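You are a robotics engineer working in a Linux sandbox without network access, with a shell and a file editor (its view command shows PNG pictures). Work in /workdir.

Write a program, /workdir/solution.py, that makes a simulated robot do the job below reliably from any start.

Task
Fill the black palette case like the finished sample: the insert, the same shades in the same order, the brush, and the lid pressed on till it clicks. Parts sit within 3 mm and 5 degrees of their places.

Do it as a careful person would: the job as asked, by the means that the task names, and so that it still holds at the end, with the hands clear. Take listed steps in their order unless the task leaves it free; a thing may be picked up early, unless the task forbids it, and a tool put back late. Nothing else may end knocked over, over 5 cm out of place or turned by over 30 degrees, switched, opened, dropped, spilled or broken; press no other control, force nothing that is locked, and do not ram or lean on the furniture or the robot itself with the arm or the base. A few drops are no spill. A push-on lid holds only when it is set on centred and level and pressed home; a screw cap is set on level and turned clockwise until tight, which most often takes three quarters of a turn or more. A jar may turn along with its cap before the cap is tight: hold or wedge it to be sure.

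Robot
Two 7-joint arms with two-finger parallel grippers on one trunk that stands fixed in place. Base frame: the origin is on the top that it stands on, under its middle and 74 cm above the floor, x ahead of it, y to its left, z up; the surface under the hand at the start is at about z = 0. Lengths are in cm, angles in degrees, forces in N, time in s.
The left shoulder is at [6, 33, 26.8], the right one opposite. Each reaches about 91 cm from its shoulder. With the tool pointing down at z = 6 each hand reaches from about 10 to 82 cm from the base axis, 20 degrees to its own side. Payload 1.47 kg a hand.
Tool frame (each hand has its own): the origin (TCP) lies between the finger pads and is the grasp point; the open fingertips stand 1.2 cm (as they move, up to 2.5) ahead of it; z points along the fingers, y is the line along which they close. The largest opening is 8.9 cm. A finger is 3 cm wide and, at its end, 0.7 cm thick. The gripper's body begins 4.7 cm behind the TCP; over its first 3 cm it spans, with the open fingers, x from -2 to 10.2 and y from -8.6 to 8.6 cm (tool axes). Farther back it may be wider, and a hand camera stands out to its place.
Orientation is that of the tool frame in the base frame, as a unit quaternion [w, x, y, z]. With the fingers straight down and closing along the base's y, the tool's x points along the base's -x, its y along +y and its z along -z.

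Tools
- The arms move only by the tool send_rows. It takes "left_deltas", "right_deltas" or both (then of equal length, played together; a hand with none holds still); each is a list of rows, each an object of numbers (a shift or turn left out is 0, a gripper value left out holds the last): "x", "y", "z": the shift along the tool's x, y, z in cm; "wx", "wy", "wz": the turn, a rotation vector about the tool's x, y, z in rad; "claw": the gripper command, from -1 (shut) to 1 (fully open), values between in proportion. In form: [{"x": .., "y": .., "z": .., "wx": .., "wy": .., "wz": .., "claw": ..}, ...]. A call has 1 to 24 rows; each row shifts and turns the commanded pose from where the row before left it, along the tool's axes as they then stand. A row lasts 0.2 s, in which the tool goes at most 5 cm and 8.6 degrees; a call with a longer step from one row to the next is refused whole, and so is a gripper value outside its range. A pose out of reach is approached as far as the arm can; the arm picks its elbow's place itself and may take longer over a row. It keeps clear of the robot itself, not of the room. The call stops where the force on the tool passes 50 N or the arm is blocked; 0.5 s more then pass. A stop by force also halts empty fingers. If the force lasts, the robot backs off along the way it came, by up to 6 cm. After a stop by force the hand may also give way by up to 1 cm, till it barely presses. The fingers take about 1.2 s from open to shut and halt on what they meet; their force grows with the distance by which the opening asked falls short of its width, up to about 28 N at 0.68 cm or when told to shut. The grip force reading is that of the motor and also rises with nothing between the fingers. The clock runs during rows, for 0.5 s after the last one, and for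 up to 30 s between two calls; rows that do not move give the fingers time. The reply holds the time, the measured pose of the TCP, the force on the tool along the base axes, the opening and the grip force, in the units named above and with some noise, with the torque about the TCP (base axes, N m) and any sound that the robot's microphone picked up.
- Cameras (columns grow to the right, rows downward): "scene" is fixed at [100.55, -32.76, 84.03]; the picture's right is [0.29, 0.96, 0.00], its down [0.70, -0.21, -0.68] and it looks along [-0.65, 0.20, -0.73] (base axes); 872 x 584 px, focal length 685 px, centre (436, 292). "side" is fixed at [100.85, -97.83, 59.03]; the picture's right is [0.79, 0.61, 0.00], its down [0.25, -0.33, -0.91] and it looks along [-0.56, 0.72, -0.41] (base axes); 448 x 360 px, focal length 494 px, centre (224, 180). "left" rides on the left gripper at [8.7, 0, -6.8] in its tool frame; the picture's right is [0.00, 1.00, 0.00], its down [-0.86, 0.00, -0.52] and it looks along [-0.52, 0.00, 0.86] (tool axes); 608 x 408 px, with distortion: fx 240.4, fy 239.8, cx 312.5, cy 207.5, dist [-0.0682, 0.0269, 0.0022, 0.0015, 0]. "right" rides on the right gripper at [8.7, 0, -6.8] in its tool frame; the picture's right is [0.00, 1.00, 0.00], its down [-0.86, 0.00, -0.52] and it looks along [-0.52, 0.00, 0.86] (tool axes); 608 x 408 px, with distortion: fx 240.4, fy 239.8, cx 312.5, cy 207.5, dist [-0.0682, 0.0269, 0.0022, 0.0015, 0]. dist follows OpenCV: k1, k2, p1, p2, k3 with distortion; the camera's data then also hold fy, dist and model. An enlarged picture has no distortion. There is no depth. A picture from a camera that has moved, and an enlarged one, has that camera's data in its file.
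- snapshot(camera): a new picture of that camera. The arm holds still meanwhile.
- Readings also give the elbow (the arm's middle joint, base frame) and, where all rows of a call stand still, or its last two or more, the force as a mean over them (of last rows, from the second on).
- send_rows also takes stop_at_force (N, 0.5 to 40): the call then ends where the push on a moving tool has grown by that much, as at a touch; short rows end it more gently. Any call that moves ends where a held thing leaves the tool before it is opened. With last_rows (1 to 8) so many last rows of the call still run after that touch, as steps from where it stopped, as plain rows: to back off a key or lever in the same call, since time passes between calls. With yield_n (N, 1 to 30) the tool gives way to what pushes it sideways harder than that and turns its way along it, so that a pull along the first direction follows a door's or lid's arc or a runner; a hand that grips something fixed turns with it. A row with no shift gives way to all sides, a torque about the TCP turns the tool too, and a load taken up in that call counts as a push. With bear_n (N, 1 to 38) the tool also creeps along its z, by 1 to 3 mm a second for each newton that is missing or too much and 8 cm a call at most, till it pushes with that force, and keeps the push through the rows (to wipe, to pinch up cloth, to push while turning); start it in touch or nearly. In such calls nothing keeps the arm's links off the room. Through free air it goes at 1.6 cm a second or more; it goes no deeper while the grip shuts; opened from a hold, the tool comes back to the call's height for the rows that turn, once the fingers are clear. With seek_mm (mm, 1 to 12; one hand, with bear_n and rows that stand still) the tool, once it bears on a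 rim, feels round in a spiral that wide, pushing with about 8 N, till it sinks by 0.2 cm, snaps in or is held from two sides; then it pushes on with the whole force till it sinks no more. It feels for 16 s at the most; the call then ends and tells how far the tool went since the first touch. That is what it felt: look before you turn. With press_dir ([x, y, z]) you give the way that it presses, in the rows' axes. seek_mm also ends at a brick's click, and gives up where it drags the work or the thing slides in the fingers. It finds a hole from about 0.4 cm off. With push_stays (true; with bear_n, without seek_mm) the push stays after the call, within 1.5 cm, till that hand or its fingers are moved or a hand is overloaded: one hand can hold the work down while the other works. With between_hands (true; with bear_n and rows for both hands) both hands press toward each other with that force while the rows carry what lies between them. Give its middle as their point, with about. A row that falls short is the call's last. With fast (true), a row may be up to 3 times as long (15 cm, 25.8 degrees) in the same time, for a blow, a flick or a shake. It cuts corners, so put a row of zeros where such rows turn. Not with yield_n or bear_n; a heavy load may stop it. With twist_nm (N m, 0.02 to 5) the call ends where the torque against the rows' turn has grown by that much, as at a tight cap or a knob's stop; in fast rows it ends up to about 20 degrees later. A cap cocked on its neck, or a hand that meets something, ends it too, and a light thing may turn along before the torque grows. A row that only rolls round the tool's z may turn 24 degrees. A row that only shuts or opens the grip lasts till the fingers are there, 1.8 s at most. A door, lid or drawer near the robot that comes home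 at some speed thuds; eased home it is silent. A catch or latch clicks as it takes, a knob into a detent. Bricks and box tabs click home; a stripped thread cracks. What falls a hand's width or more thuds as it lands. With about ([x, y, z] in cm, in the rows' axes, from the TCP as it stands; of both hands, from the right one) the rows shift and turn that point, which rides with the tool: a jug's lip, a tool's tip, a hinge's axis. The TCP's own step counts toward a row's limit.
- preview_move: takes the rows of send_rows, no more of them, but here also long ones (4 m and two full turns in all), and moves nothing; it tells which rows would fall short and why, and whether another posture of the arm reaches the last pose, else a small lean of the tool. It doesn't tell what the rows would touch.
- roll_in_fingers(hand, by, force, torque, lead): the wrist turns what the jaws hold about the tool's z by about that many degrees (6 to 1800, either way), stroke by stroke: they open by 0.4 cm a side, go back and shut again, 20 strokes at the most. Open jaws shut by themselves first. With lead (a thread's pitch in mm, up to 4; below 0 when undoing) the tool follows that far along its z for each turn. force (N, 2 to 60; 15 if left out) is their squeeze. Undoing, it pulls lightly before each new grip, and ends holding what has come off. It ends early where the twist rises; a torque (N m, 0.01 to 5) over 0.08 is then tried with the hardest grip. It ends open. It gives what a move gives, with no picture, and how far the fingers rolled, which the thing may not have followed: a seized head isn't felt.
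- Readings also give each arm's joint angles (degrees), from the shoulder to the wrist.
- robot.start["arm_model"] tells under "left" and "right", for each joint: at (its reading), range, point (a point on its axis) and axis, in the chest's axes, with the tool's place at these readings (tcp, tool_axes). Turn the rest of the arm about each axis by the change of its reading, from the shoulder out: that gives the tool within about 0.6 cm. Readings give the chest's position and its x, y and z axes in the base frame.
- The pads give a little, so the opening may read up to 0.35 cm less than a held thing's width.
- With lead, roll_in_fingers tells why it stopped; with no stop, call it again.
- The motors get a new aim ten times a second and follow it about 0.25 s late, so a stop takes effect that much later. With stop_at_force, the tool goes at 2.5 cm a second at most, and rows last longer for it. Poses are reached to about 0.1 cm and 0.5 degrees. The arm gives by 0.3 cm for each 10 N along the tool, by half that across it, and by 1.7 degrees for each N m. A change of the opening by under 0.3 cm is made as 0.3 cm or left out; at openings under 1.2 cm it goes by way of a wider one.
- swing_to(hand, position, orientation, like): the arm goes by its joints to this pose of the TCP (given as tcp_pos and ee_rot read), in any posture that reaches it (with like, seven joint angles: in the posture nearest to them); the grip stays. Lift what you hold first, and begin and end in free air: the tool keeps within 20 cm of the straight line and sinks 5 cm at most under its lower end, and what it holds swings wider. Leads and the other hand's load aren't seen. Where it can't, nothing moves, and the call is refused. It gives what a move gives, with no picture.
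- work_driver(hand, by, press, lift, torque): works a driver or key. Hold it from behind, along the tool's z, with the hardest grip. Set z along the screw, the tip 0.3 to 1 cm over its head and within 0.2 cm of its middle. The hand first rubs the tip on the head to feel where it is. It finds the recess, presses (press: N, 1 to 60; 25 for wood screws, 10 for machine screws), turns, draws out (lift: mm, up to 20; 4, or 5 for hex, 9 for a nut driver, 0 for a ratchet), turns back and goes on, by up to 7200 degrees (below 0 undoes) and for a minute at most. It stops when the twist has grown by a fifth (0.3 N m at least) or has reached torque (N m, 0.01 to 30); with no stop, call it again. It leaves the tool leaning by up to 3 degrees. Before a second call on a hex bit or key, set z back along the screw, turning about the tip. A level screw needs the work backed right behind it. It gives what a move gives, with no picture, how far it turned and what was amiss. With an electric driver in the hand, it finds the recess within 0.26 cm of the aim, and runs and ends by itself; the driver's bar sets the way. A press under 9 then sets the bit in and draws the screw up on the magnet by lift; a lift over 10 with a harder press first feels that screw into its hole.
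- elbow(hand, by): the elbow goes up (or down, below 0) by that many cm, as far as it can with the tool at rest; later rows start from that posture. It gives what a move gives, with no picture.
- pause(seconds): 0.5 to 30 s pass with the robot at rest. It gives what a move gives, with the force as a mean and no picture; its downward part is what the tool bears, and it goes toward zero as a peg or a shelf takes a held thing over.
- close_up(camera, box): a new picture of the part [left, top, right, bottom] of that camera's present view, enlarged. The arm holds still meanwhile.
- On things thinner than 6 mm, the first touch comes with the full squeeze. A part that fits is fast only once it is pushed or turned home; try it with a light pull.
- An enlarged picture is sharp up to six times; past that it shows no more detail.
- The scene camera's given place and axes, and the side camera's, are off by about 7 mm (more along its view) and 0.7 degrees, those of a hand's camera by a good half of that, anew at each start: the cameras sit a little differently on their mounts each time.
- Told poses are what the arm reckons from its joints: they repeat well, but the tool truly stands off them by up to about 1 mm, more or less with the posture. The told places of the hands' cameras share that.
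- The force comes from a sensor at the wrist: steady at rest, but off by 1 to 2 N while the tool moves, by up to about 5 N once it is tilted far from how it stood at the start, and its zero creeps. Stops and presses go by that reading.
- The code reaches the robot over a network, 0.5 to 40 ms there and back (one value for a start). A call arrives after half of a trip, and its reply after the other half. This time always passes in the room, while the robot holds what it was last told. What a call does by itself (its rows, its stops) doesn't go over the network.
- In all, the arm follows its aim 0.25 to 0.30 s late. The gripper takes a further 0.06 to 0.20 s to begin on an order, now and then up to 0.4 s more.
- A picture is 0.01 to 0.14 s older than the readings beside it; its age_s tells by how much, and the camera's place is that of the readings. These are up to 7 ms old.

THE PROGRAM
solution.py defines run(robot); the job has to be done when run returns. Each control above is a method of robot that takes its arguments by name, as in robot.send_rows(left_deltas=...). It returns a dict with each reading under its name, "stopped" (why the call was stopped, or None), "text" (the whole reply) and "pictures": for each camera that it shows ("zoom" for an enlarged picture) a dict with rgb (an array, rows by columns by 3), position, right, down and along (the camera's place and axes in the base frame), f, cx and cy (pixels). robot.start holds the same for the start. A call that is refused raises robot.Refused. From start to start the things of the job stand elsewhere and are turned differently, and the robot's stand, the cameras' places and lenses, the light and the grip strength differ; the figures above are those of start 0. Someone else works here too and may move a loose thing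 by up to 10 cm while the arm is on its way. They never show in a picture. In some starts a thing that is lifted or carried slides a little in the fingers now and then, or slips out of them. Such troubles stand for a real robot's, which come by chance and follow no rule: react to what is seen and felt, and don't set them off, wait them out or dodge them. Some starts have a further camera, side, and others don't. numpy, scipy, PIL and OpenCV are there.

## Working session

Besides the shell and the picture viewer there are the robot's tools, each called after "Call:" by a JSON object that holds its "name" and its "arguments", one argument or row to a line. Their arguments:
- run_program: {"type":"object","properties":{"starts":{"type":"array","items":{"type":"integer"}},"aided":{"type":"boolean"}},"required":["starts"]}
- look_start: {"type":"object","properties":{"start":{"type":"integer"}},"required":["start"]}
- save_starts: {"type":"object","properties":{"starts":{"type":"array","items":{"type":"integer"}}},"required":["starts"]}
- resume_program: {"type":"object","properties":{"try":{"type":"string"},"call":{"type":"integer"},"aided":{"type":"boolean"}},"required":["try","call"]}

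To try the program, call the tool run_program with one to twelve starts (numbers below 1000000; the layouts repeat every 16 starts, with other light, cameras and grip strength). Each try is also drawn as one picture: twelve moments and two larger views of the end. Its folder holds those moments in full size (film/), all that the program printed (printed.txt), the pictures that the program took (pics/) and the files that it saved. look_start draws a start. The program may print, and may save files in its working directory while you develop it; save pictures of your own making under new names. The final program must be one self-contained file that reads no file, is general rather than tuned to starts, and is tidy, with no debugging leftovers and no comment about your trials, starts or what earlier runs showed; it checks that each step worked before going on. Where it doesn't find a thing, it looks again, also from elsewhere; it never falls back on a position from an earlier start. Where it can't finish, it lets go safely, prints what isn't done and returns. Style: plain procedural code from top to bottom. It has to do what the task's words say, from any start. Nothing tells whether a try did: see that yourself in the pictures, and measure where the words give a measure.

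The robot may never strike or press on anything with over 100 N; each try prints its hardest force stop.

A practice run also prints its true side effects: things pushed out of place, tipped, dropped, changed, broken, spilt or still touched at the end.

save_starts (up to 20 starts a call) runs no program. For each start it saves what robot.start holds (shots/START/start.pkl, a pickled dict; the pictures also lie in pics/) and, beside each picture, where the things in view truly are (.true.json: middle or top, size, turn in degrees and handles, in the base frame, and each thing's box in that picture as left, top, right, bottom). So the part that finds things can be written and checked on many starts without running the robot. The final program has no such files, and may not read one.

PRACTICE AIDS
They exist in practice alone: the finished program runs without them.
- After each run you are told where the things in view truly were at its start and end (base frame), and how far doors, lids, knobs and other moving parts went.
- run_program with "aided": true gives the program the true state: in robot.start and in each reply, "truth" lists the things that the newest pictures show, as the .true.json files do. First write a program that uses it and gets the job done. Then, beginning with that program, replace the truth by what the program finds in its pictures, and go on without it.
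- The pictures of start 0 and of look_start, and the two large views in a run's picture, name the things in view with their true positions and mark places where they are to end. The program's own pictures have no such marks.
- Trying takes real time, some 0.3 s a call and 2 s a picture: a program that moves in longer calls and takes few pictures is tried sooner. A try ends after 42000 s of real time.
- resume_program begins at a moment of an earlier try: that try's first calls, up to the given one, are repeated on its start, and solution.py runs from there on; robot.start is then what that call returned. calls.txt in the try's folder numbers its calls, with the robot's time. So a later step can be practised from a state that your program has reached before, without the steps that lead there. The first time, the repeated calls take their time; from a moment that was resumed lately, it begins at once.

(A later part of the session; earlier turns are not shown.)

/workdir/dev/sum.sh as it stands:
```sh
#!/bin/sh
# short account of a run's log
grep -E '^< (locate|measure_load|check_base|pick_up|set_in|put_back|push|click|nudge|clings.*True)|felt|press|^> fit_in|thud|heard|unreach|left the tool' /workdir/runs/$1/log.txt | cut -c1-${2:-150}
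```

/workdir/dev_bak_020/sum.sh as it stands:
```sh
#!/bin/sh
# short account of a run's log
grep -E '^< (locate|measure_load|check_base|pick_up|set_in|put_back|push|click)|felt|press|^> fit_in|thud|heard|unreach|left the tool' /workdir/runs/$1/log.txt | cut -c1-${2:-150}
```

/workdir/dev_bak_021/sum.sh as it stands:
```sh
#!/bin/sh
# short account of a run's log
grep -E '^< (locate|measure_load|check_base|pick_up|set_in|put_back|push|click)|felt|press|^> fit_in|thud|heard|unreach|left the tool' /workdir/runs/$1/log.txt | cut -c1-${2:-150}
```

```bash
cd /workdir; cat dev/p6_work.py; cat dev/debug.py
```

```text
# ---------------------------------------------------------------- handling parts

def seat_of(job, part):
    return at_height(levelled(part.base.pose), job.rim) @ part.seat


def squared(kind, pose, like):
    """The pose without the turn that the part's shape leaves open: a pan's heading, the brush's roll."""
    if kind == "pan":
        return pose @ frame(yaw=heading(like) - heading(pose))
    if kind == "brush":
        return frame(*pose[:3, 3], heading(pose), -np.degrees(np.arcsin(pose[2, 0])))
    return turned_like(pose, like) if kind == "lid" else pose


def choose_grip(job, part, failed):
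    """A tool pose and an opening with room for the fingers, in reach and unlike the grips that failed."""
    _, width, above, _ = SIZE[part.kind]
    pose = squared(part.kind, part.pose, job.aim)
    # The hand follows a long part's tilt. It takes a leaning pan from straight above, across its level diameter.
    plane = pose if lean(pose) > 2.5 and part.kind != "pan" else levelled(pose)
    middle = np.r_[-0.2 * pose[:2, 2], 0] if part.kind == "pan" else np.zeros(3)
    turns = range(0, 360, 15 if part.kind == "pan" else 180)
    shifts = {"pan": [0], "brush": [0, -1, 1, -2.5]}.get(part.kind, [0, -1.5, 1.5, -3, 3, -4.5, 4.5])
    height = above - GRIP_DEPTH[part.kind] + tip_reach(width)
    options = []
    for turn, shift, room in product(turns, shifts, (0.7, 0.35)):
        grip = frame(*middle) @ plane @ frame(x=shift, z=height, yaw=turn) @ DOWN
        fingers = transform(grip, finger_points(width + 2 * room))
        crowding = np.clip(skyline(job, fingers, 0.3, part) - fingers[:, 2], 0, None).max()
        slant = max(0.0, abs(grip[:3, 1] @ pose[:3, 2]) - 0.04)
        again = sum(gap(grip, old)[0] < 1.2 and gap(grip, old)[1] < 40 for old in failed)
        swivel = abs(wrap(heading(grip) - heading(job.aim))) / 100
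        if abs(wrist_turn(grip)[0]) < 155:
            options.append((20 * (crowding + slant) + 3 * again + 0.3 * abs(shift) - room + swivel, grip, room))
    for _, grip, room in sorted(options, key=lambda option: option[0]):
        if reachable(job, grip):
            return grip, width + 2 * room, inv(grip) @ pose
    raise GiveUp(f"the {part.name} is out of reach")


def holds(job, part):
    return -0.35 < opening(job) - SIZE[part.kind][1] < 0.25


def clings(job, part):
    """Does a picture show the part still hanging on one of the open fingers?"""
    width = SIZE[part.kind][1]
    lift = tip_reach(opening(job)) - tip_reach(width)
    poses = [tool_pose(job.reply) @ frame(y=side * (opening(job) - width) / 2, z=lift) @ job.in_hand for side in (-1, 1)]
    view = look_at(job, np.vstack([corners(part.kind, pose, 0.5) for pose in poses]))
    fits = [fit_part(job, [view], part.kind, guess, 0.4, 0.1, 2.0) for guess in poses]
    return any(quality > 0.8 and gap(pose, guess)[0] < 0.6 for (pose, quality), guess in zip(fits, poses))


def let_go(job, room):
    """Open by this much a side with the fingertips keeping their height, and rise.

    A part that clings to a finger is set down, gripped and let go of once more.
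    """
    part, place = job.held, job.aim
    width = SIZE[part.kind][1]
    for _ in range(4):
        for wider in width + room * np.array([0.5, 1.0, 1.5, 2.0]):
            set_opening(job, wider, max(0.0, tip_reach(opening(job)) - tip_reach(wider)) if width > 4 else 0.0)
        job.held = None
        rise(job)
        if not clings(job, part):
            return
        set_opening(job, width - 0.8)
        lower(job, place, 3)
    raise GiveUp(f"the {part.name} clings to the fingers")


def pick_up(job, part, failed):
    """Grip the part and lift it a little. A grip that fails is added to the failed ones."""
    grip, span, in_hand = choose_grip(job, part, failed)
    set_opening(job, span)
    if travel(job, grip @ frame(z=-2.5)) and send(job, grip @ frame(z=-1.0), 0.5, stop_at_force=4):
        lower(job, grip, 3)
    short = to_vector(inv(tool_pose(job.reply)) @ grip)[2]
    if short < GRIP_DEPTH[part.kind] - 0.15:
        set_opening(job, SIZE[part.kind][1] - 0.8)
        if holds(job, part):
            job.held, job.in_hand, job.clicked = part, frame(z=short) @ in_hand, False
            if part.first_grip is None:
                part.first_grip, part.first_place = grip, part.pose
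            rise(job, 1.5)
            return True
        set_opening(job, span)
    failed.append(grip)
    rise(job)
    return False


def put_back(job):
    """Set what is held down where it was first taken from. False if nothing is held or it slips out."""
    part = job.held
    if part is None:
        return False
    goal = frame(*(part.first_place - part.first_grip @ job.in_hand)[:3, 3]) @ part.first_grip
    if holds(job, part):
        travel(job, frame(z=1.5) @ goal)
    if holds(job, part):
        lower(job, at_height(job.aim, goal[2, 3]), 3)
    part.pose = tool_pose(job.reply) @ job.in_hand
    if holds(job, part):
        let_go(job, 0.7)
        return True
    part.pose, job.held = at_height(levelled(part.pose), levels_for(job, part).min()), None
    rise(job)
    return False


def measure_load(job, part):
    """See how the part sits in the fingers now. True if the picture shows it."""
    guess = tool_pose(job.reply) @ job.in_hand
    view = look_at(job, corners(part.kind, guess, 1.0))
    pose = recognise(job, view, part, guess, [guess[2, 3]], 0.12 if part.kind in ("pan", "brush") else 1.0)
    if pose is None or gap(pose, guess)[0] > 3 or not holds(job, part):
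        return False
    job.in_hand = inv(view.tool) @ squared(part.kind, pose, guess)
    return True


def check_base(job, part):
    """Look past the load, or through the clear lid, at the case or the insert. True if it is still in its place."""
    base = part.base
    view = look_at(job, corners(base.kind, base.pose, 0.9))
    length, width, above, below = SIZE[part.kind]
    view.screens = [(view.tool @ job.in_hand @ frame(z=z), (length / 2 + 0.2, width / 2 + 0.2))
                    for z in (above, -below) if part is not job.lid]
    pose, quality = fit_part(job, [view], base.kind, base.pose, 0.3, 0.05 if base is job.case else 0.2, 0.3, min_sides=1)
    if quality < GOOD_FIT or apart(pose, base.pose) > 0.25:
        return False
    if base is job.insert:
        base.pose = pose
    return True


def hand_at_seat(job, part):
    """The tool pose that puts the held part on its seat."""
    seat = seat_of(job, part)
    if part.kind == "pan":
        return easier_way(seat) @ DOWN @ frame(*-job.in_hand[:3, 3])
    if part is job.lid:
        seat = turned_like(seat, easier_way(seat) @ DOWN @ job.in_hand)
    return seat @ inv(job.in_hand)


def lookout(job, part):
    """Where the load is looked at: over its seat or, for a part as wide as the case, away from the sample."""
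    pose = hand_at_seat(job, part)
    if part.kind in ("insert", "lid"):
        away = -np.sign(transform(inv(job.case.pose), job.sample[:3, 3])[1])
        eye = transform(frame(*transform(part.base.pose, (0, 8.0 * away, 0)), heading(pose)), (7.6, 0, 0))
        pose = hand_for_eye(job, eye, heading(pose))
    return at_height(pose, safe_height(job, pose, pose))


def set_in(job, part):
    """Carry the held part to its seat and let go of it there. False if it did not get there."""
    for _ in range(3):
        if not (travel(job, lookout(job, part)) and holds(job, part) and measure_load(job, part)):
            return False
        if part is job.lid and not travel(job, frame(z=1.7) @ hand_at_seat(job, part)):
            return False
        if not check_base(job, part):
            return False
        goal = hand_at_seat(job, part)
        if not travel(job, frame(z=1.7) @ goal):
            return False
        # The insert fits tightly, so it is only started here and pushed home with the fingertips.
        short, force = (0.35, 5) if part is job.insert else (-0.05, 3)
        lower(job, frame(z=short) @ goal, force)
        if not holds(job, part):
            return False
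        if tool_pose(job.reply)[2, 3] - goal[2, 3] < 0.8:
            part.pose = seat_of(job, part)
            let_go(job, 1.1)
            return True
        rise(job, 2.0)
    return False


def in_place(job, part):
    """Does the part, as last seen, lie in its seat or squarely over it?"""
    off = inv(seat_of(job, part)) @ part.pose
    x, y, z = off[:3, 3]
    skew = abs(wrap(heading(turned_like(off, np.eye(4)) if part is job.lid else off)))
    if part.kind == "pan":
        return np.hypot(x, y) < 0.25 and abs(z) < 0.2 and lean(off) < 4
    if part is job.brush:
        return abs(x) < 0.7 and abs(y) < 0.25 and skew < 2
    return np.hypot(x, y) < 0.25 and abs(z) < 0.9 and skew < 2


def nudge_into_well(job, pan):
    """Slide a pan that rides on its well's edge to the middle, by closing the fingers about that middle."""
    seat = seat_of(job, pan)
    x, y = pan.pose[:2, 3] - seat[:2, 3]
    span = SIZE["pan"][1] + 2 * np.hypot(x, y) + 1.0
    goal = easier_way(frame(*seat[:3, 3], np.degrees(np.arctan2(y, x)) + 90))
    goal = goal @ frame(z=0.14 + tip_reach(SIZE["pan"][1])) @ DOWN
    set_opening(job, span)
    if travel(job, frame(z=1.5) @ goal) and lower(job, goal, 3):
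        set_opening(job, SIZE["pan"][1] - 0.4)
        set_opening(job, span)
    rise(job)


def press(job, done):
    """Push with growing force, giving way sideways, until done says so; then ease off."""
    reached = False
    for force in (8, 14, 20, 26, 32, 38, 38):
        x, y, _ = 0.012 * job.aim[:3, :3].T @ job.reply["right_wrist_force"]
        play(job, [{"x": float(x), "y": float(y)}] + [{"z": 0}] * 7, bear_n=force)
        reached = done()
        if reached or job.reply["stopped"]:
            break
    play(job, [{"z": 0}] * 8, bear_n=1)
    job.aim = tool_pose(job.reply)
    return reached


def push_insert_home(job):
    """Press the insert down until the fingertips feel its top at the height it has on the case's floor."""
    seat = seat_of(job, job.insert)
    for x in (0, -4.6, 4.6, 0):
        touched = touch_down(job, seat @ frame(x, -0.5))
        if touched:
            press(job, lambda: tip_height(job) < seat[2, 3] + 0.02)
        home = touched and x == 0 and tip_height(job) < seat[2, 3] + 0.1
        rise(job)
        if home:
            job.insert.pose = seat
            return True
    return False


def brush_lies_low(job):
    """Feel that both halves of the brush are down in the slot."""
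    top = seat_of(job, job.brush) @ frame(z=SIZE["brush"][2])
    for x in (-3.2, 3.0):
        low = touch_down(job, top @ frame(x)) and tip_height(job) < top[2, 3] + 0.2
        rise(job)
        if not low:
            return False
    return True


def click_lid_shut(job):
    """Press on the lid until it is heard to click and is felt to be down."""
    top = seat_of(job, job.lid) @ frame(z=SIZE["lid"][2])
    for x in (0, -4, 4):
        clicked = touch_down(job, top @ frame(x)) and press(job, lambda: job.clicked)
        down = tip_height(job) < top[2, 3] + 0.25
        rise(job)
        if clicked and down:
            return True
    return False


def finish_off(job, part):
    """Press home or feel a part that lies in its place. True if it is all the way down."""
    if part is job.insert:
        return push_insert_home(job)
    if part is job.brush:
        return brush_lies_low(job)
    if part is job.lid:
        return click_lid_shut(job)
    return True


def fit_in(job, part):
    """Bring the part into its seat, looking after each try whether it is there."""
    failed = []
    locate(job, part.base)
    for _ in range(TRIES):
        locate(job, part)
        if in_place(job, part) and finish_off(job, part):
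            part.done = True
            return
        if part.kind == "pan" and apart(part.pose, seat_of(job, part)) < 1.5:
            nudge_into_well(job, part)
        elif pick_up(job, part, failed) and set_in(job, part):
            continue
        # The case is not measured again while the insert may be lying across it.
        if put_back(job) or part is not job.insert:
            locate(job, part.base)
    raise GiveUp(f"the {part.name} will not go into its place")


def withdraw(job):
    try:
        put_back(job)
    except GiveUp as trouble:
        print(f"Trouble in letting go: {trouble}.")
    move(job, at_height(job.aim, max(job.aim[2, 3], 22.0)))


def run(robot):
    lens, hand = robot.start["pictures"]["right"], tool_pose(robot.start)
    job = SimpleNamespace(robot=robot, reply=robot.start, aim=hand, held=None, in_hand=None, clicked=False,
                          lens=lens, mount=inv(hand) @ camera_pose(lens), correction=np.eye(4), screens=[],
                          rim=WORK_AREA[2], sample=None)
    job.things = [new_thing(kind, kind) for kind in ("case", "insert", "brush", "lid")]
    job.case, job.insert, job.brush, job.lid = job.things
    parts = [job.insert, new_thing("shades", "pan"), job.brush, job.lid]
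    try:
        park_left_arm(job)
        find_case(job)
        feel_height(job)
        parts = plan(job)
        for part in parts:
            fit_in(job, part)
        print("Done: the case is filled like the sample and its lid has clicked shut.")
    except (GiveUp, robot.Refused) as trouble:
        print(f"Stopped: {trouble}. Not done: {', '.join(part.name for part in parts if not part.done)}.")
    withdraw(job)


# ---- debug wrappers (development only)
import pickle as _pk, time as _tm
_LOG = open('log.txt', 'w'); _VIEWS = []; _FITS = []
np.set_printoptions(suppress=True, linewidth=200, precision=2)
def log(*a): print(*a, file=_LOG, flush=True)
def show(p): return 'None' if p is None else '(%.2f %.2f %.2f y%.1f t%.1f)' % (*p[:3, 3], heading(p), lean(p))
_take = take_picture
def take_picture(job, box):
    v = _take(job, box); v.n = len(_VIEWS); _VIEWS.append(v); return v
_fit = fit_part
def fit_part(job, views, kind, guess, *a, **k):
    p, q = _fit(job, views, kind, guess, *a, **k)
    _FITS.append(([v.n for v in views], kind, guess, p, q, job.correction, [list(v.screens) for v in views], a, k))
    log('    fit#%d' % (len(_FITS) - 1), kind, [v.n for v in views], 'from', show(guess), '->', show(p), 'q%.2f' % q)
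    return p, q
_send = send
def send(job, goal, step=4.0, **o):
    ok = _send(job, goal, step, **o); r = job.reply
    e = to_vector(inv(tool_pose(r)) @ goal)
    extra = [l for l in r['text'].splitlines() if any(w in l.lower() for w in ('sound', 'click', 'thud', 'heard'))]
    log('  t%.0f send' % r['time_s'], show(goal), o or '', 'err', e[:3], np.degrees(e[3:]), 'F', r['right_wrist_force'], 'w', opening(job), r['stopped'] or '', *extra)
    return ok
_open = set_opening
def set_opening(job, width, sink=0.0):
    _open(job, width, sink); log('  open %.2f ->' % width, opening(job), job.reply['right_grip_force'], 'F', job.reply['right_wrist_force'], show(tool_pose(job.reply)))
def _trace(name, tell=lambda r, *a: ''):
    f = globals()[name]
    def g(job, *a, **k):
        label = ' '.join(x.name if hasattr(x, 'name') else '' for x in a)
        log('>', name, label)
        r = f(job, *a, **k)
        log('<', name, label, r if isinstance(r, (bool, np.bool_)) else '', tell(r, job, *a), 't%.0f' % job.reply['time_s'])
        return r
    globals()[name] = g
_trace('locate', lambda r, job, t: show(t.pose) + (' off seat ' + show(inv(seat_of(job, t)) @ t.pose) if t.base is not None and apart(seat_of(job, t), t.pose) < 3 else ''))
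_trace('pick_up', lambda r, job, *a: show(job.in_hand))
_trace('measure_load', lambda r, job, *a: show(job.in_hand))
_trace('check_base', lambda r, job, p: show(p.base.pose))
_trace('feel_height', lambda r, job: (job.rim, to_vector(job.correction) * [1, 1, 1, 57, 57, 57]))
_trace('plan', lambda r, job: (show(job.sample), [(t.name, show(t.pose), t.colour) for t in job.things]))
_trace('let_go')
_trace('touch_down', lambda r, job, s: 'felt %.2f' % (tip_height(job) - s[2, 3]))
for _n in ('set_in', 'put_back', 'fit_in', 'push_insert_home', 'click_lid_shut', 'brush_lies_low', 'clings', 'nudge_into_well'): _trace(_n)
_press = press
def press(job, done):
    def d():
        r = done(); log('   press', show(tool_pose(job.reply)), job.reply['right_wrist_force'], opening(job), job.reply.get('heard'), [l for l in job.reply['text'].splitlines() if 'heard' in l], job.reply['stopped'], r); return r
    r = _press(job, d); log('   eased', show(tool_pose(job.reply)), job.reply['right_wrist_force']); return r
_match = match_shades
def match_shades(w, o):
    r = _match(w, o); log('   match', np.round(w).tolist(), r); return r
_shade = has_its_colour
def has_its_colour(job, thing, view, pose):
    r = _shade(job, thing, view, pose)
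    if thing.kind == 'pan':
        c = powder_colour(view, pose, job.correction); log('    shade', c.round(), thing.colour.round(), '%.2f' % shade_gap(c, thing.colour), r)
    if thing.kind == 'insert' and not r: log('    not white', show(pose))
    return r
_cand = candidates
def candidates(job, view, kind, z):
    r = _cand(job, view, kind, z); log('    cand', kind, view.n, '%.1f' % z, *['%.2f(%.1f %.1f %.0f)' % (s, *p[:2, 3], heading(p)) for s, p in r[:9]]); return r
_reach = reachable
def reachable(job, goal):
    r = _reach(job, goal)
    if not r: log('    unreachable', show(goal))
    return r
_run = run
def run(robot):
    try: _run(robot)
    finally:
        for v in _VIEWS: v.rgb = cv2.imencode('.png', v.rgb.astype(np.uint8))[1]
        _pk.dump(dict(views=_VIEWS, fits=_FITS), open('D.pkl', 'wb'))
        log('cpu', _tm.process_time())
```

```bash
cd /workdir; for s in 2 5 6; do echo "=== $s"; dev/sum.sh 025_start$s 130 | head -150 | grep -vE 'press' | head -120; done
```

```text
=== 2
< locate case  (37.69 -15.99 1.82 y135.0 t0.4) t46
< touch_down  True felt 0.13 t58
> fit_in insert
< locate case  (37.72 -15.97 1.94 y135.1 t0.4) t132
< locate insert  (24.98 0.95 1.99 y135.0 t0.4) t145
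< pick_up insert  True (-0.00 -0.00 1.49 y-0.0 t0.4) t160
< measure_load insert True (0.01 0.02 1.57 y-0.1 t0.3) t164
< check_base insert True (37.72 -15.97 1.94 y135.1 t0.4) t166
< set_in insert True  t186
< locate insert  (37.77 -15.93 2.90 y135.2 t0.5) off seat (-0.01 -0.07 0.54 y0.1 t0.5) t199
< touch_down  True felt 0.55 t210
< push_insert_home  True  t223
> fit_in shade 1
< locate insert  (37.76 -15.98 2.41 y135.0 t0.2) off seat (-0.03 -0.02 0.05 y-0.0 t0.2) t230
< locate shade 1  (52.56 -37.19 2.55 y-0.0 t0.3) t240
< pick_up shade 1  True (-0.00 -0.00 1.98 y0.0 t0.3) t255
< measure_load shade 1 True (0.00 -0.09 1.99 y0.0 t0.6) t258
< check_base shade 1 True (37.77 -15.98 2.38 y135.1 t0.2) t259
< set_in shade 1 True  t276
< locate shade 1  (41.52 -20.88 2.34 y135.1 t0.3) off seat (0.05 0.02 -0.01 y-0.0 t0.3) t283
> fit_in shade 2
< locate insert  (37.78 -15.98 2.41 y135.1 t0.2) off seat (-0.05 -0.03 0.04 y-0.0 t0.2) t291
< locate shade 2  (44.42 -29.06 2.50 y0.0 t0.3) t301
< pick_up shade 2  True (-0.00 -0.00 1.95 y0.0 t0.3) t315
< measure_load shade 2 True (0.12 -0.10 1.91 y-0.1 t0.3) t320
< check_base shade 2 True (37.79 -15.96 2.40 y135.0 t0.2) t321
< set_in shade 2 True  t338
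< locate shade 2  (39.37 -18.72 2.36 y135.0 t0.3) off seat (0.01 0.03 0.01 y-0.0 t0.3) t344
> fit_in shade 3
< locate insert  (37.77 -15.99 2.40 y135.1 t0.0) off seat (-0.05 -0.03 0.03 y0.0 t0.0) t351
< locate shade 3  (62.45 -27.25 2.46 y0.0 t0.4) t360
< pick_up shade 3  True (-0.00 -0.00 2.03 y0.0 t0.4) t374
< measure_load shade 3 True (-0.08 -0.07 2.03 y0.0 t0.7) t378
< check_base shade 3 True (37.80 -15.96 2.43 y135.1 t0.0) t379
< set_in shade 3 True  t397
< locate shade 3  (37.20 -16.51 2.39 y135.1 t0.3) off seat (0.04 0.01 0.05 y-0.0 t0.3) t404
> fit_in shade 4
< locate insert  (37.78 -15.93 2.40 y135.1 t0.1) off seat (-0.02 -0.07 0.04 y-0.0 t0.1) t410
< locate shade 4  (54.32 -19.16 2.51 y-0.0 t0.2) t420
< pick_up shade 4  True (0.00 -0.00 2.00 y-0.0 t0.2) t433
< measure_load shade 4 True (-0.05 -0.07 1.97 y0.0 t1.0) t436
< check_base shade 4 True (37.81 -15.95 2.44 y135.1 t0.1) t438
< set_in shade 4 True  t456
< locate shade 4  (35.06 -14.32 2.36 y135.1 t0.3) off seat (0.02 -0.01 0.01 y-0.0 t0.3) t462
> fit_in shade 5
< locate insert  (37.83 -15.92 2.41 y135.0 t0.3) off seat (-0.04 -0.11 0.05 y-0.0 t0.3) t469
< locate shade 5  (53.43 -28.14 2.42 y0.0 t1.1) t478
< pick_up shade 5  True (-0.00 -0.00 2.04 y-0.0 t1.1) t492
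< measure_load shade 5 True (-0.08 0.01 2.02 y-0.2 t0.6) t499
< check_base shade 5 True (37.67 -16.02 2.43 y134.2 t0.3) t500
< set_in shade 5 True  t519
< locate shade 5  (32.85 -12.12 2.35 y134.2 t0.3) off seat (-0.01 -0.06 0.00 y-0.0 t0.3) t529
> fit_in brush
< locate insert  (37.80 -15.91 2.41 y-45.0 t0.5) off seat (-0.02 -0.10 0.05 y180.0 t0.5) t538
< locate brush  (30.66 6.59 2.14 y135.2 t0.3) t551
< pick_up brush  True (0.00 0.00 2.16 y0.0 t0.3) t564
< measure_load brush True (-0.20 -0.01 2.16 y-0.4 t0.7) t571
< check_base brush True (37.80 -15.91 2.42 y-44.9 t0.5) t572
< set_in brush True  t591
< locate brush  (36.80 -17.05 2.71 y-45.2 t0.1) off seat (0.10 0.06 0.53 y-0.3 t0.1) t598
< touch_down  True felt 0.55 t609
< pick_up brush  True (0.00 0.00 2.20 y0.0 t0.1) t624
< measure_load brush True (0.02 -0.05 2.22 y0.1 t1.0) t626
< check_base brush True (37.83 -15.95 2.39 y-45.0 t0.4) t627
< set_in brush True  t645
< locate brush  (36.71 -17.06 2.67 y-44.8 t0.3) off seat (-0.01 0.00 0.49 y0.2 t0.3) t651
< touch_down  True felt 0.55 t662
< pick_up brush  True (-0.00 -0.00 2.25 y-0.0 t0.3) t676
< measure_load brush True (-0.05 -0.05 2.22 y-0.3 t1.2) t678
< check_base brush True (37.82 -15.94 2.39 y-45.0 t0.4) t679
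< set_in brush True  t697
< locate brush  (36.76 -17.08 2.72 y-45.2 t0.2) off seat (0.06 0.02 0.54 y-0.3 t0.2) t704
< touch_down  True felt 0.52 t716
< pick_up brush  True (0.00 0.00 2.18 y0.0 t0.2) t733
< measure_load brush True (-0.06 -0.04 2.17 y-0.2 t1.0) t734
< check_base brush True (37.82 -15.95 2.39 y-45.0 t0.4) t736
< set_in brush True  t754
< locate brush  (36.75 -17.06 2.73 y-44.9 t0.0) off seat (0.02 0.04 0.55 y0.1 t0.0) t760
< touch_down  True felt 0.53 t771
< pick_up brush  True (0.00 0.00 2.19 y0.0 t0.0) t786
< measure_load brush True (-0.09 -0.03 2.22 y-0.1 t1.0) t787
< check_base brush True (37.81 -15.95 2.41 y-45.0 t0.4) t788
< set_in brush True  t807
< locate brush  (36.74 -17.06 2.69 y-44.9 t0.2) off seat (0.03 0.04 0.51 y0.1 t0.2) t814
< touch_down  True felt 0.54 t827
< pick_up brush  True (-0.00 -0.00 2.22 y-0.0 t0.2) t841
< measure_load brush True (-0.07 -0.02 2.23 y-0.1 t1.2) t843
< check_base brush True (37.81 -15.97 2.40 y-45.0 t0.4) t844
< set_in brush True  t862
< locate brush  (36.84 -17.14 2.75 y-44.6 t0.3) off seat (0.14 0.07 0.57 y0.4 t0.3) t868
< touch_down  True felt 0.52 t879
< pick_up brush  True (0.00 0.00 2.19 y-0.0 t0.3) t893
< measure_load brush True (-0.11 -0.05 2.21 y-0.0 t0.9) t895
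< check_base brush True (37.83 -15.96 2.38 y-45.1 t0.4) t896
< set_in brush True  t914
< locate brush  (36.69 -17.04 2.71 y-45.0 t0.1) off seat (-0.04 0.01 0.52 y0.1 t0.1) t920
< touch_down  True felt 0.52 t931
< pick_up brush  True (0.00 0.00 2.20 y0.0 t0.1) t946
< measure_load brush True (-0.17 -0.04 2.22 y-0.1 t1.2) t948
< check_base brush True (37.76 -15.95 2.40 y-45.1 t0.4) t949
< set_in brush True  t966
< locate brush  (36.76 -17.13 2.60 y-45.1 t0.5) off seat (0.13 0.04 0.41 y0.0 t0.5) t973
< touch_down  True felt 0.52 t984
< pick_up brush  True (0.00 -0.00 2.31 y0.0 t0.5) t998
< measure_load brush True (-0.11 -0.05 2.31 y0.3 t1.0) t1000
< check_base brush True (37.78 -15.98 2.40 y-45.1 t0.4) t1001
< set_in brush True  t1020
< locate brush  (36.72 -17.18 2.68 y-44.9 t0.2) off seat (0.10 -0.01 0.49 y0.2 t0.2) t1026
< touch_down  True felt 0.50 t1038
< pick_up brush  True (0.00 -0.00 2.23 y0.0 t0.2) t1053
< measure_load brush True (-0.05 -0.03 2.24 y0.1 t0.8) t1055
< check_base brush True (37.79 -15.99 2.40 y-45.1 t0.4) t1056
< set_in brush True  t1074
< put_back  False  t1074
=== 5
< locate case  (37.83 -15.95 1.90 y135.0 t0.1) t47
< touch_down  True felt 0.10 t60
> fit_in insert
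< locate case  (37.84 -15.97 1.96 y135.1 t0.4) t136
< locate insert  (21.01 4.30 2.05 y-75.2 t0.4) t147
< pick_up insert  True (0.00 0.00 1.56 y180.0 t0.4) t162
< measure_load insert True (0.09 -0.11 1.57 y-180.0 t0.2) t168
< check_base insert True (37.84 -15.97 1.96 y135.1 t0.4) t169
< set_in insert True  t190
< locate insert  (37.88 -15.97 3.00 y135.0 t0.2) off seat (-0.02 -0.03 0.58 y-0.1 t0.2) t197
< touch_down  True felt 0.56 t209
< push_insert_home  True  t224
> fit_in shade 1
< locate insert  (37.88 -16.02 2.48 y135.0 t0.3) off seat (-0.06 0.00 0.06 y-0.1 t0.3) t230
< locate shade 1  (52.71 -37.11 2.49 y-0.0 t0.1) t240
< pick_up shade 1  True (0.00 0.00 1.92 y0.0 t0.1) t253
< measure_load shade 1 True (0.02 -0.11 1.90 y-0.5 t0.9) t257
< check_base shade 1 True (37.88 -16.04 2.45 y135.0 t0.3) t258
< set_in shade 1 True  t276
< locate shade 1  (41.74 -20.88 2.38 y135.0 t0.1) off seat (0.00 -0.11 -0.02 y-0.0 t0.1) t282
> fit_in shade 2
< locate insert  (37.90 -16.01 2.46 y135.1 t0.2) off seat (-0.07 -0.02 0.04 y-0.0 t0.2) t289
< locate shade 2  (44.58 -29.01 2.54 y0.0 t0.3) t297
< pick_up shade 2  True (-0.00 0.00 2.03 y0.0 t0.3) t311
  t313 send (39.52 -18.75 7.54 y-44.9 t0.0)  err [-5.39 -1.92  0.01] [-0.09 -0.21 -0.19] F [0.6, -0.3, -0.3] w 1.75 stopped in row
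< set_in shade 2 False  t313
< put_back  False  t314
< locate insert  (37.89 -16.01 2.45 y135.1 t0.2) off seat (-0.06 -0.01 0.03 y-0.0 t0.2) t324
    unreachable (6.74 -6.17 9.38 y135.1 t0.0)
< locate shade 2  (44.54 -28.58 2.56 y0.0 t0.1) t489
< pick_up shade 2  True (0.00 0.00 2.04 y0.0 t0.1) t503
< measure_load shade 2 True (0.08 -0.10 2.05 y0.0 t0.9) t507
< check_base shade 2 True (37.88 -16.01 2.41 y135.1 t0.2) t508
< set_in shade 2 True  t528
< locate shade 2  (39.49 -18.71 2.38 y135.1 t0.6) off seat (0.03 -0.02 -0.02 y0.0 t0.6) t534
> fit_in shade 3
< locate insert  (37.92 -15.97 2.45 y135.1 t0.2) off seat (-0.06 -0.06 0.03 y0.0 t0.2) t541
< locate shade 3  (62.60 -27.23 2.56 y0.0 t0.1) t551
< pick_up shade 3  True (0.00 0.00 1.93 y0.0 t0.1) t566
< measure_load shade 3 True (0.09 -0.10 2.00 y0.0 t0.7) t570
< check_base shade 3 True (37.92 -15.98 2.46 y135.1 t0.2) t572
< set_in shade 3 True  t590
< locate shade 3  (37.39 -16.50 2.46 y135.1 t0.1) off seat (0.02 -0.06 0.06 y0.0 t0.1) t597
> fit_in shade 4
< locate insert  (37.92 -15.96 2.47 y135.1 t0.1) off seat (-0.05 -0.07 0.04 y-0.0 t0.1) t603
< locate shade 4  (54.49 -19.12 2.61 y0.0 t0.1) t612
< pick_up shade 4  True (0.00 0.00 1.99 y-0.0 t0.1) t626
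< measure_load shade 4 True (-0.03 -0.10 2.02 y0.0 t0.3) t629
< check_base shade 4 True (37.93 -15.98 2.47 y135.1 t0.1) t630
< set_in shade 4 True  t650
< locate shade 4  (35.21 -14.33 2.45 y135.1 t0.1) off seat (0.01 -0.05 0.05 y0.0 t0.1) t656
> fit_in shade 5
< locate insert  (37.89 -15.96 2.46 y135.1 t0.3) off seat (-0.03 -0.04 0.04 y0.0 t0.3) t663
< locate shade 5  (53.63 -28.17 2.55 y0.0 t0.1) t672
< pick_up shade 5  True (-0.00 0.00 2.01 y-0.0 t0.1) t686
< measure_load shade 5 True (-0.23 0.08 2.01 y-0.1 t0.2) t692
< check_base shade 5 True (37.87 -16.00 2.46 y135.1 t0.3) t693
< set_in shade 5 True  t712
< locate shade 5  (32.97 -12.11 2.42 y135.1 t0.1) off seat (0.06 -0.10 0.02 y-0.0 t0.1) t723
> fit_in brush
< locate insert  (37.92 -15.96 2.46 y-44.8 t0.3) off seat (-0.05 -0.07 0.04 y-179.9 t0.3) t734
< locate brush  (30.74 6.65 2.22 y135.1 t0.7) t747
< pick_up brush  True (0.00 0.00 2.16 y0.0 t0.7) t762
< measure_load brush True (0.06 -0.08 2.17 y-0.3 t0.4) t769
< check_base brush True (37.91 -15.96 2.46 y-44.9 t0.3) t770
< set_in brush True  t788
< locate brush  (36.77 -17.14 2.79 y-44.9 t0.1) off seat (0.03 -0.06 0.54 y-0.0 t0.1) t797
< touch_down  True felt 0.48 t809
< pick_up brush  True (0.00 0.00 2.14 y0.0 t0.1) t824
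< measure_load brush True (-0.04 -0.13 2.14 y-0.1 t1.1) t826
< check_base brush True (37.91 -15.98 2.45 y-44.9 t0.3) t827
< set_in brush True  t845
< locate brush  (36.81 -17.12 2.80 y-44.6 t0.1) off seat (0.03 -0.00 0.55 y0.3 t0.1) t851
< touch_down  True felt 0.49 t862
< pick_up brush  True (0.00 -0.00 2.19 y-0.0 t0.1) t877
< measure_load brush True (-0.06 -0.11 2.20 y-0.1 t1.0) t879
< check_base brush True (37.91 -15.98 2.48 y-44.9 t0.3) t880
< set_in brush True  t898
< locate brush  (36.85 -17.07 2.73 y-44.8 t0.1) off seat (0.03 0.06 0.49 y0.0 t0.1) t905
< touch_down  True felt 0.48 t916
< pick_up brush  True (0.00 0.00 2.22 y-0.0 t0.1) t931
< measure_load brush True (-0.07 -0.08 2.22 y-0.4 t0.9) t933
< check_base brush True (37.91 -15.97 2.48 y-44.9 t0.3) t934
< set_in brush True  t953
< locate brush  (36.93 -17.13 2.75 y-45.3 t0.2) off seat (0.12 0.07 0.50 y-0.4 t0.2) t960
< touch_down  True felt 0.48 t971
< pick_up brush  True (-0.00 -0.00 2.20 y-0.0 t0.2) t986
< measure_load brush True (-0.07 -0.11 2.21 y-0.2 t1.1) t988
< check_base brush True (37.91 -15.96 2.47 y-44.9 t0.3) t989
< set_in brush True  t1008
< locate brush  (36.81 -17.17 2.79 y-45.2 t0.0) off seat (0.08 -0.05 0.54 y-0.4 t0.0) t1014
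< touch_down  True felt 0.46 t1026
< pick_up brush  True (0.00 -0.00 2.19 y-0.0 t0.0) t1042
< measure_load brush True (-0.07 -0.05 2.20 y-0.4 t0.9) t1043
< check_base brush True (37.88 -15.98 2.47 y-44.9 t0.3) t1044
< set_in brush True  t1064
< locate brush  (36.87 -17.09 2.79 y-44.7 t0.2) off seat (0.07 0.08 0.55 y0.2 t0.2) t1070
< touch_down  True felt 0.47 t1082
< pick_up brush  True (0.00 0.00 2.23 y0.0 t0.2) t1097
< measure_load brush True (-0.04 -0.08 2.23 y-0.4 t0.6) t1098
< check_base brush True (37.90 -15.99 2.49 y-44.9 t0.3) t1100
< set_in brush True  t1118
< locate brush  (36.88 -17.07 2.78 y-45.1 t0.1) off seat (0.04 0.09 0.54 y-0.3 t0.1) t1125
< touch_down  True felt 0.47 t1136
< pick_up brush  True (-0.00 0.00 2.16 y0.0 t0.1) t1151
< measure_load brush True (-0.03 -0.07 2.16 y-0.5 t0.9) t1153
< check_base brush True (37.90 -16.00 2.48 y-44.9 t0.3) t1154
< set_in brush True  t1173
< locate brush  (36.90 -17.11 2.79 y-45.3 t0.0) off seat (0.07 0.09 0.55 y-0.4 t0.0) t1179
< touch_down  True felt 0.47 t1191
< pick_up brush  True (-0.00 0.00 2.22 y-0.0 t0.0) t1206
< measure_load brush True (-0.05 -0.09 2.22 y-0.4 t0.7) t1208
< check_base brush True (37.91 -15.99 2.48 y-44.9 t0.3) t1209
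< set_in brush True  t1228
< locate brush  (36.85 -17.06 2.79 y-45.0 t0.1) off seat (0.00 0.08 0.55 y-0.1 t0.1) t1234
< touch_down  True felt 0.48 t1246
< pick_up brush  True (0.00 0.00 2.12 y-0.0 t0.1) t1261
< measure_load brush True (-0.01 -0.10 2.11 y0.1 t0.8) t1263
< check_base brush True (37.97 -15.92 2.47 y-44.9 t0.3) t1264
< set_in brush True  t1282
=== 6
< locate case  (37.67 -15.97 2.02 y134.9 t0.2) t47
< touch_down  True felt -0.05 t61
> fit_in insert
< locate case  (37.70 -15.93 1.95 y134.9 t0.2) t134
< locate insert  (23.54 1.29 1.96 y131.2 t0.4) t147
< pick_up insert  True (0.00 0.00 1.49 y-0.0 t0.4) t161
< measure_load insert True (-0.03 0.07 1.48 y-0.1 t0.4) t166
< check_base insert True (37.70 -15.93 1.95 y134.9 t0.2) t167
< set_in insert True  t189
< locate insert  (37.67 -15.85 2.94 y135.0 t0.4) off seat (0.07 -0.04 0.55 y0.1 t0.4) t201
< touch_down  True felt 0.54 t212
< push_insert_home  True  t227
> fit_in shade 1
< locate insert  (37.68 -15.99 2.39 y135.0 t0.2) off seat (-0.03 0.05 0.00 y0.0 t0.2) t234
< locate shade 1  (52.56 -37.14 2.49 y0.0 t0.3) t244
< pick_up shade 1  True (-0.00 0.00 1.98 y-0.0 t0.3) t258
< measure_load shade 1 True (-0.02 -0.08 1.98 y0.0 t0.4) t262
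< check_base shade 1 True (37.69 -15.98 2.37 y134.9 t0.2) t263
< set_in shade 1 True  t281
< locate shade 1  (41.50 -20.87 2.36 y134.9 t0.1) off seat (0.01 -0.05 -0.02 y-0.0 t0.1) t287
> fit_in shade 2
< locate insert  (37.67 -15.97 2.40 y135.0 t0.2) off seat (-0.01 0.05 0.01 y0.1 t0.2) t296
< locate shade 2  (44.41 -29.04 2.52 y-0.0 t0.3) t304
< pick_up shade 2  True (-0.00 0.00 1.97 y0.0 t0.3) t318
< measure_load shade 2 True (0.13 -0.06 1.95 y0.0 t0.6) t322
< check_base shade 2 True (37.65 -15.94 2.39 y135.0 t0.2) t323
< set_in shade 2 True  t342
< locate shade 2  (39.30 -18.69 2.37 y135.0 t0.2) off seat (-0.02 -0.03 -0.00 y-0.0 t0.2) t348
> fit_in shade 3
< locate insert  (37.71 -15.96 2.41 y135.0 t0.3) off seat (-0.03 0.01 0.02 y0.1 t0.3) t354
< locate shade 3  (62.43 -27.24 2.49 y-0.0 t0.2) t364
< pick_up shade 3  True (-0.00 -0.00 1.98 y-0.0 t0.2) t379
< measure_load shade 3 True (0.03 -0.07 1.95 y-0.0 t0.9) t382
< check_base shade 3 True (37.68 -15.97 2.42 y135.0 t0.3) t384
< set_in shade 3 True  t404
< locate shade 3  (37.14 -16.52 2.46 y135.0 t0.1) off seat (-0.01 -0.03 0.08 y-0.0 t0.1) t410
> fit_in shade 4
< locate insert  (37.71 -15.98 2.41 y135.0 t0.2) off seat (-0.05 0.03 0.01 y0.1 t0.2) t416
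< locate shade 4  (54.27 -19.10 2.43 y0.0 t0.0) t425
< pick_up shade 4  True (-0.00 0.00 1.99 y0.0 t0.0) t439
< measure_load shade 4 True (0.04 -0.07 1.98 y0.0 t0.6) t442
< check_base shade 4 True (37.71 -16.01 2.42 y135.0 t0.1) t443
< set_in shade 4 True  t461
< locate shade 4  (34.93 -14.33 2.30 y135.0 t0.1) off seat (0.08 -0.02 -0.07 y-0.0 t0.1) t467
> fit_in shade 5
< locate insert  (37.69 -15.99 2.41 y135.1 t0.1) off seat (-0.04 0.05 0.01 y0.2 t0.1) t474
< locate shade 5  (53.47 -28.19 2.52 y-0.0 t0.1) t483
< pick_up shade 5  True (0.00 -0.00 1.95 y-0.0 t0.1) t497
< measure_load shade 5 True (-0.02 0.11 1.96 y-0.0 t0.4) t504
< check_base shade 5 True (37.75 -16.04 2.28 y135.0 t0.2) t505
< set_in shade 5 True  t524
< locate shade 5  (32.72 -12.17 2.37 y135.0 t0.1) off seat (0.13 0.02 -0.00 y-0.0 t0.1) t534
> fit_in brush
< locate insert  (37.70 -15.98 2.44 y-44.9 t0.2) off seat (-0.04 0.03 0.05 y-179.8 t0.2) t543
< locate brush  (30.71 6.59 2.06 y134.9 t0.7) t556
< pick_up brush  True (0.00 0.00 2.15 y0.0 t0.7) t569
< measure_load brush True (-0.17 -0.03 2.16 y-0.2 t0.4) t576
< check_base brush True (37.69 -16.00 2.40 y-45.0 t0.2) t577
< set_in brush True  t595
< locate brush  (36.65 -17.15 2.70 y-45.1 t0.1) off seat (0.08 0.04 0.49 y-0.2 t0.1) t601
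< touch_down  True felt 0.47 t612
< pick_up brush  True (0.00 -0.00 2.21 y-0.0 t0.1) t628
< measure_load brush True (-0.06 -0.06 2.22 y-0.4 t0.8) t630
< check_base brush True (37.79 -15.91 2.40 y-45.0 t0.1) t631
< set_in brush True  t649
< locate brush  (36.73 -17.02 2.70 y-45.0 t0.1) off seat (0.04 0.05 0.48 y0.0 t0.1) t655
< touch_down  True felt 0.49 t668
< pick_up brush  True (0.00 0.00 2.22 y-0.0 t0.1) t682
< measure_load brush True (-0.03 -0.05 2.22 y-0.5 t1.3) t684
< check_base brush True (37.79 -15.90 2.41 y-45.0 t0.1) t685
< set_in brush True  t703
< locate brush  (36.72 -17.02 2.67 y-45.7 t0.3) off seat (0.04 0.03 0.45 y-0.7 t0.3) t709
< touch_down  True felt 0.48 t721
< pick_up brush  True (0.00 0.00 2.22 y-0.0 t0.3) t736
< measure_load brush True (-0.06 -0.04 2.23 y-0.3 t1.3) t737
< check_base brush True (37.77 -15.90 2.41 y-45.0 t0.1) t738
< set_in brush True  t757
< locate brush  (36.76 -17.05 2.73 y-45.1 t0.1) off seat (0.10 0.06 0.51 y-0.1 t0.1) t764
< touch_down  True felt 0.48 t775
< pick_up brush  True (0.00 -0.00 2.19 y-0.0 t0.1) t789
< measure_load brush True (-0.04 -0.05 2.20 y-0.3 t1.1) t791
< check_base brush True (37.80 -15.92 2.42 y-45.0 t0.1) t792
< set_in brush True  t810
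< locate brush  (36.65 -17.02 2.65 y-45.2 t0.2) off seat (-0.03 -0.01 0.44 y-0.2 t0.2) t818
< touch_down  True felt 0.46 t831
< pick_up brush  True (-0.00 0.00 2.26 y-0.0 t0.2) t847
< measure_load brush True (-0.07 -0.07 2.27 y-0.2 t1.2) t849
< check_base brush True (37.69 -16.03 2.43 y-44.9 t0.1) t850
< set_in brush True  t869
< locate brush  (36.71 -17.20 2.67 y-44.9 t0.1) off seat (0.14 0.06 0.46 y-0.0 t0.1) t875
< touch_down  True felt 0.48 t887
< pick_up brush  True (0.00 0.00 2.22 y-0.0 t0.1) t902
< measure_load brush True (-0.09 -0.01 2.23 y-0.5 t1.0) t904
< check_base brush True (37.80 -15.92 2.42 y-45.0 t0.1) t905
< set_in brush True  t924
< locate brush  (36.83 -17.06 2.70 y-45.3 t0.2) off seat (0.12 0.09 0.49 y-0.3 t0.2) t931
< touch_down  True felt 0.50 t943
< pick_up brush  True (0.00 -0.00 2.18 y-0.0 t0.2) t959
< measure_load brush True (-0.07 -0.05 2.20 y-0.5 t0.9) t961
< check_base brush True (37.79 -15.93 2.42 y-45.0 t0.1) t962
< set_in brush True  t980
< locate brush  (36.72 -17.08 2.68 y-45.2 t0.1) off seat (0.06 0.01 0.46 y-0.2 t0.1) t988
< touch_down  True felt 0.48 t999
< pick_up brush  True (0.00 0.00 2.22 y-0.0 t0.1) t1014
< measure_load brush True (-0.03 -0.04 2.24 y-0.4 t1.1) t1016
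< check_base brush True (37.80 -15.96 2.43 y-45.0 t0.1) t1017
< set_in brush True  t1035
< locate brush  (36.75 -17.16 2.69 y-45.1 t0.0) off seat (0.11 -0.01 0.48 y-0.1 t0.0) t1042
< touch_down  True felt 0.49 t1053
< pick_up brush  True (0.00 0.00 2.19 y0.0 t0.0) t1068
< measure_load brush True (-0.02 -0.02 2.20 y-0.7 t1.0) t1070
< check_base brush True (37.78 -15.98 2.43 y-45.1 t0.1) t1071
< set_in brush True  t1090
< put_back  False  t1090
```

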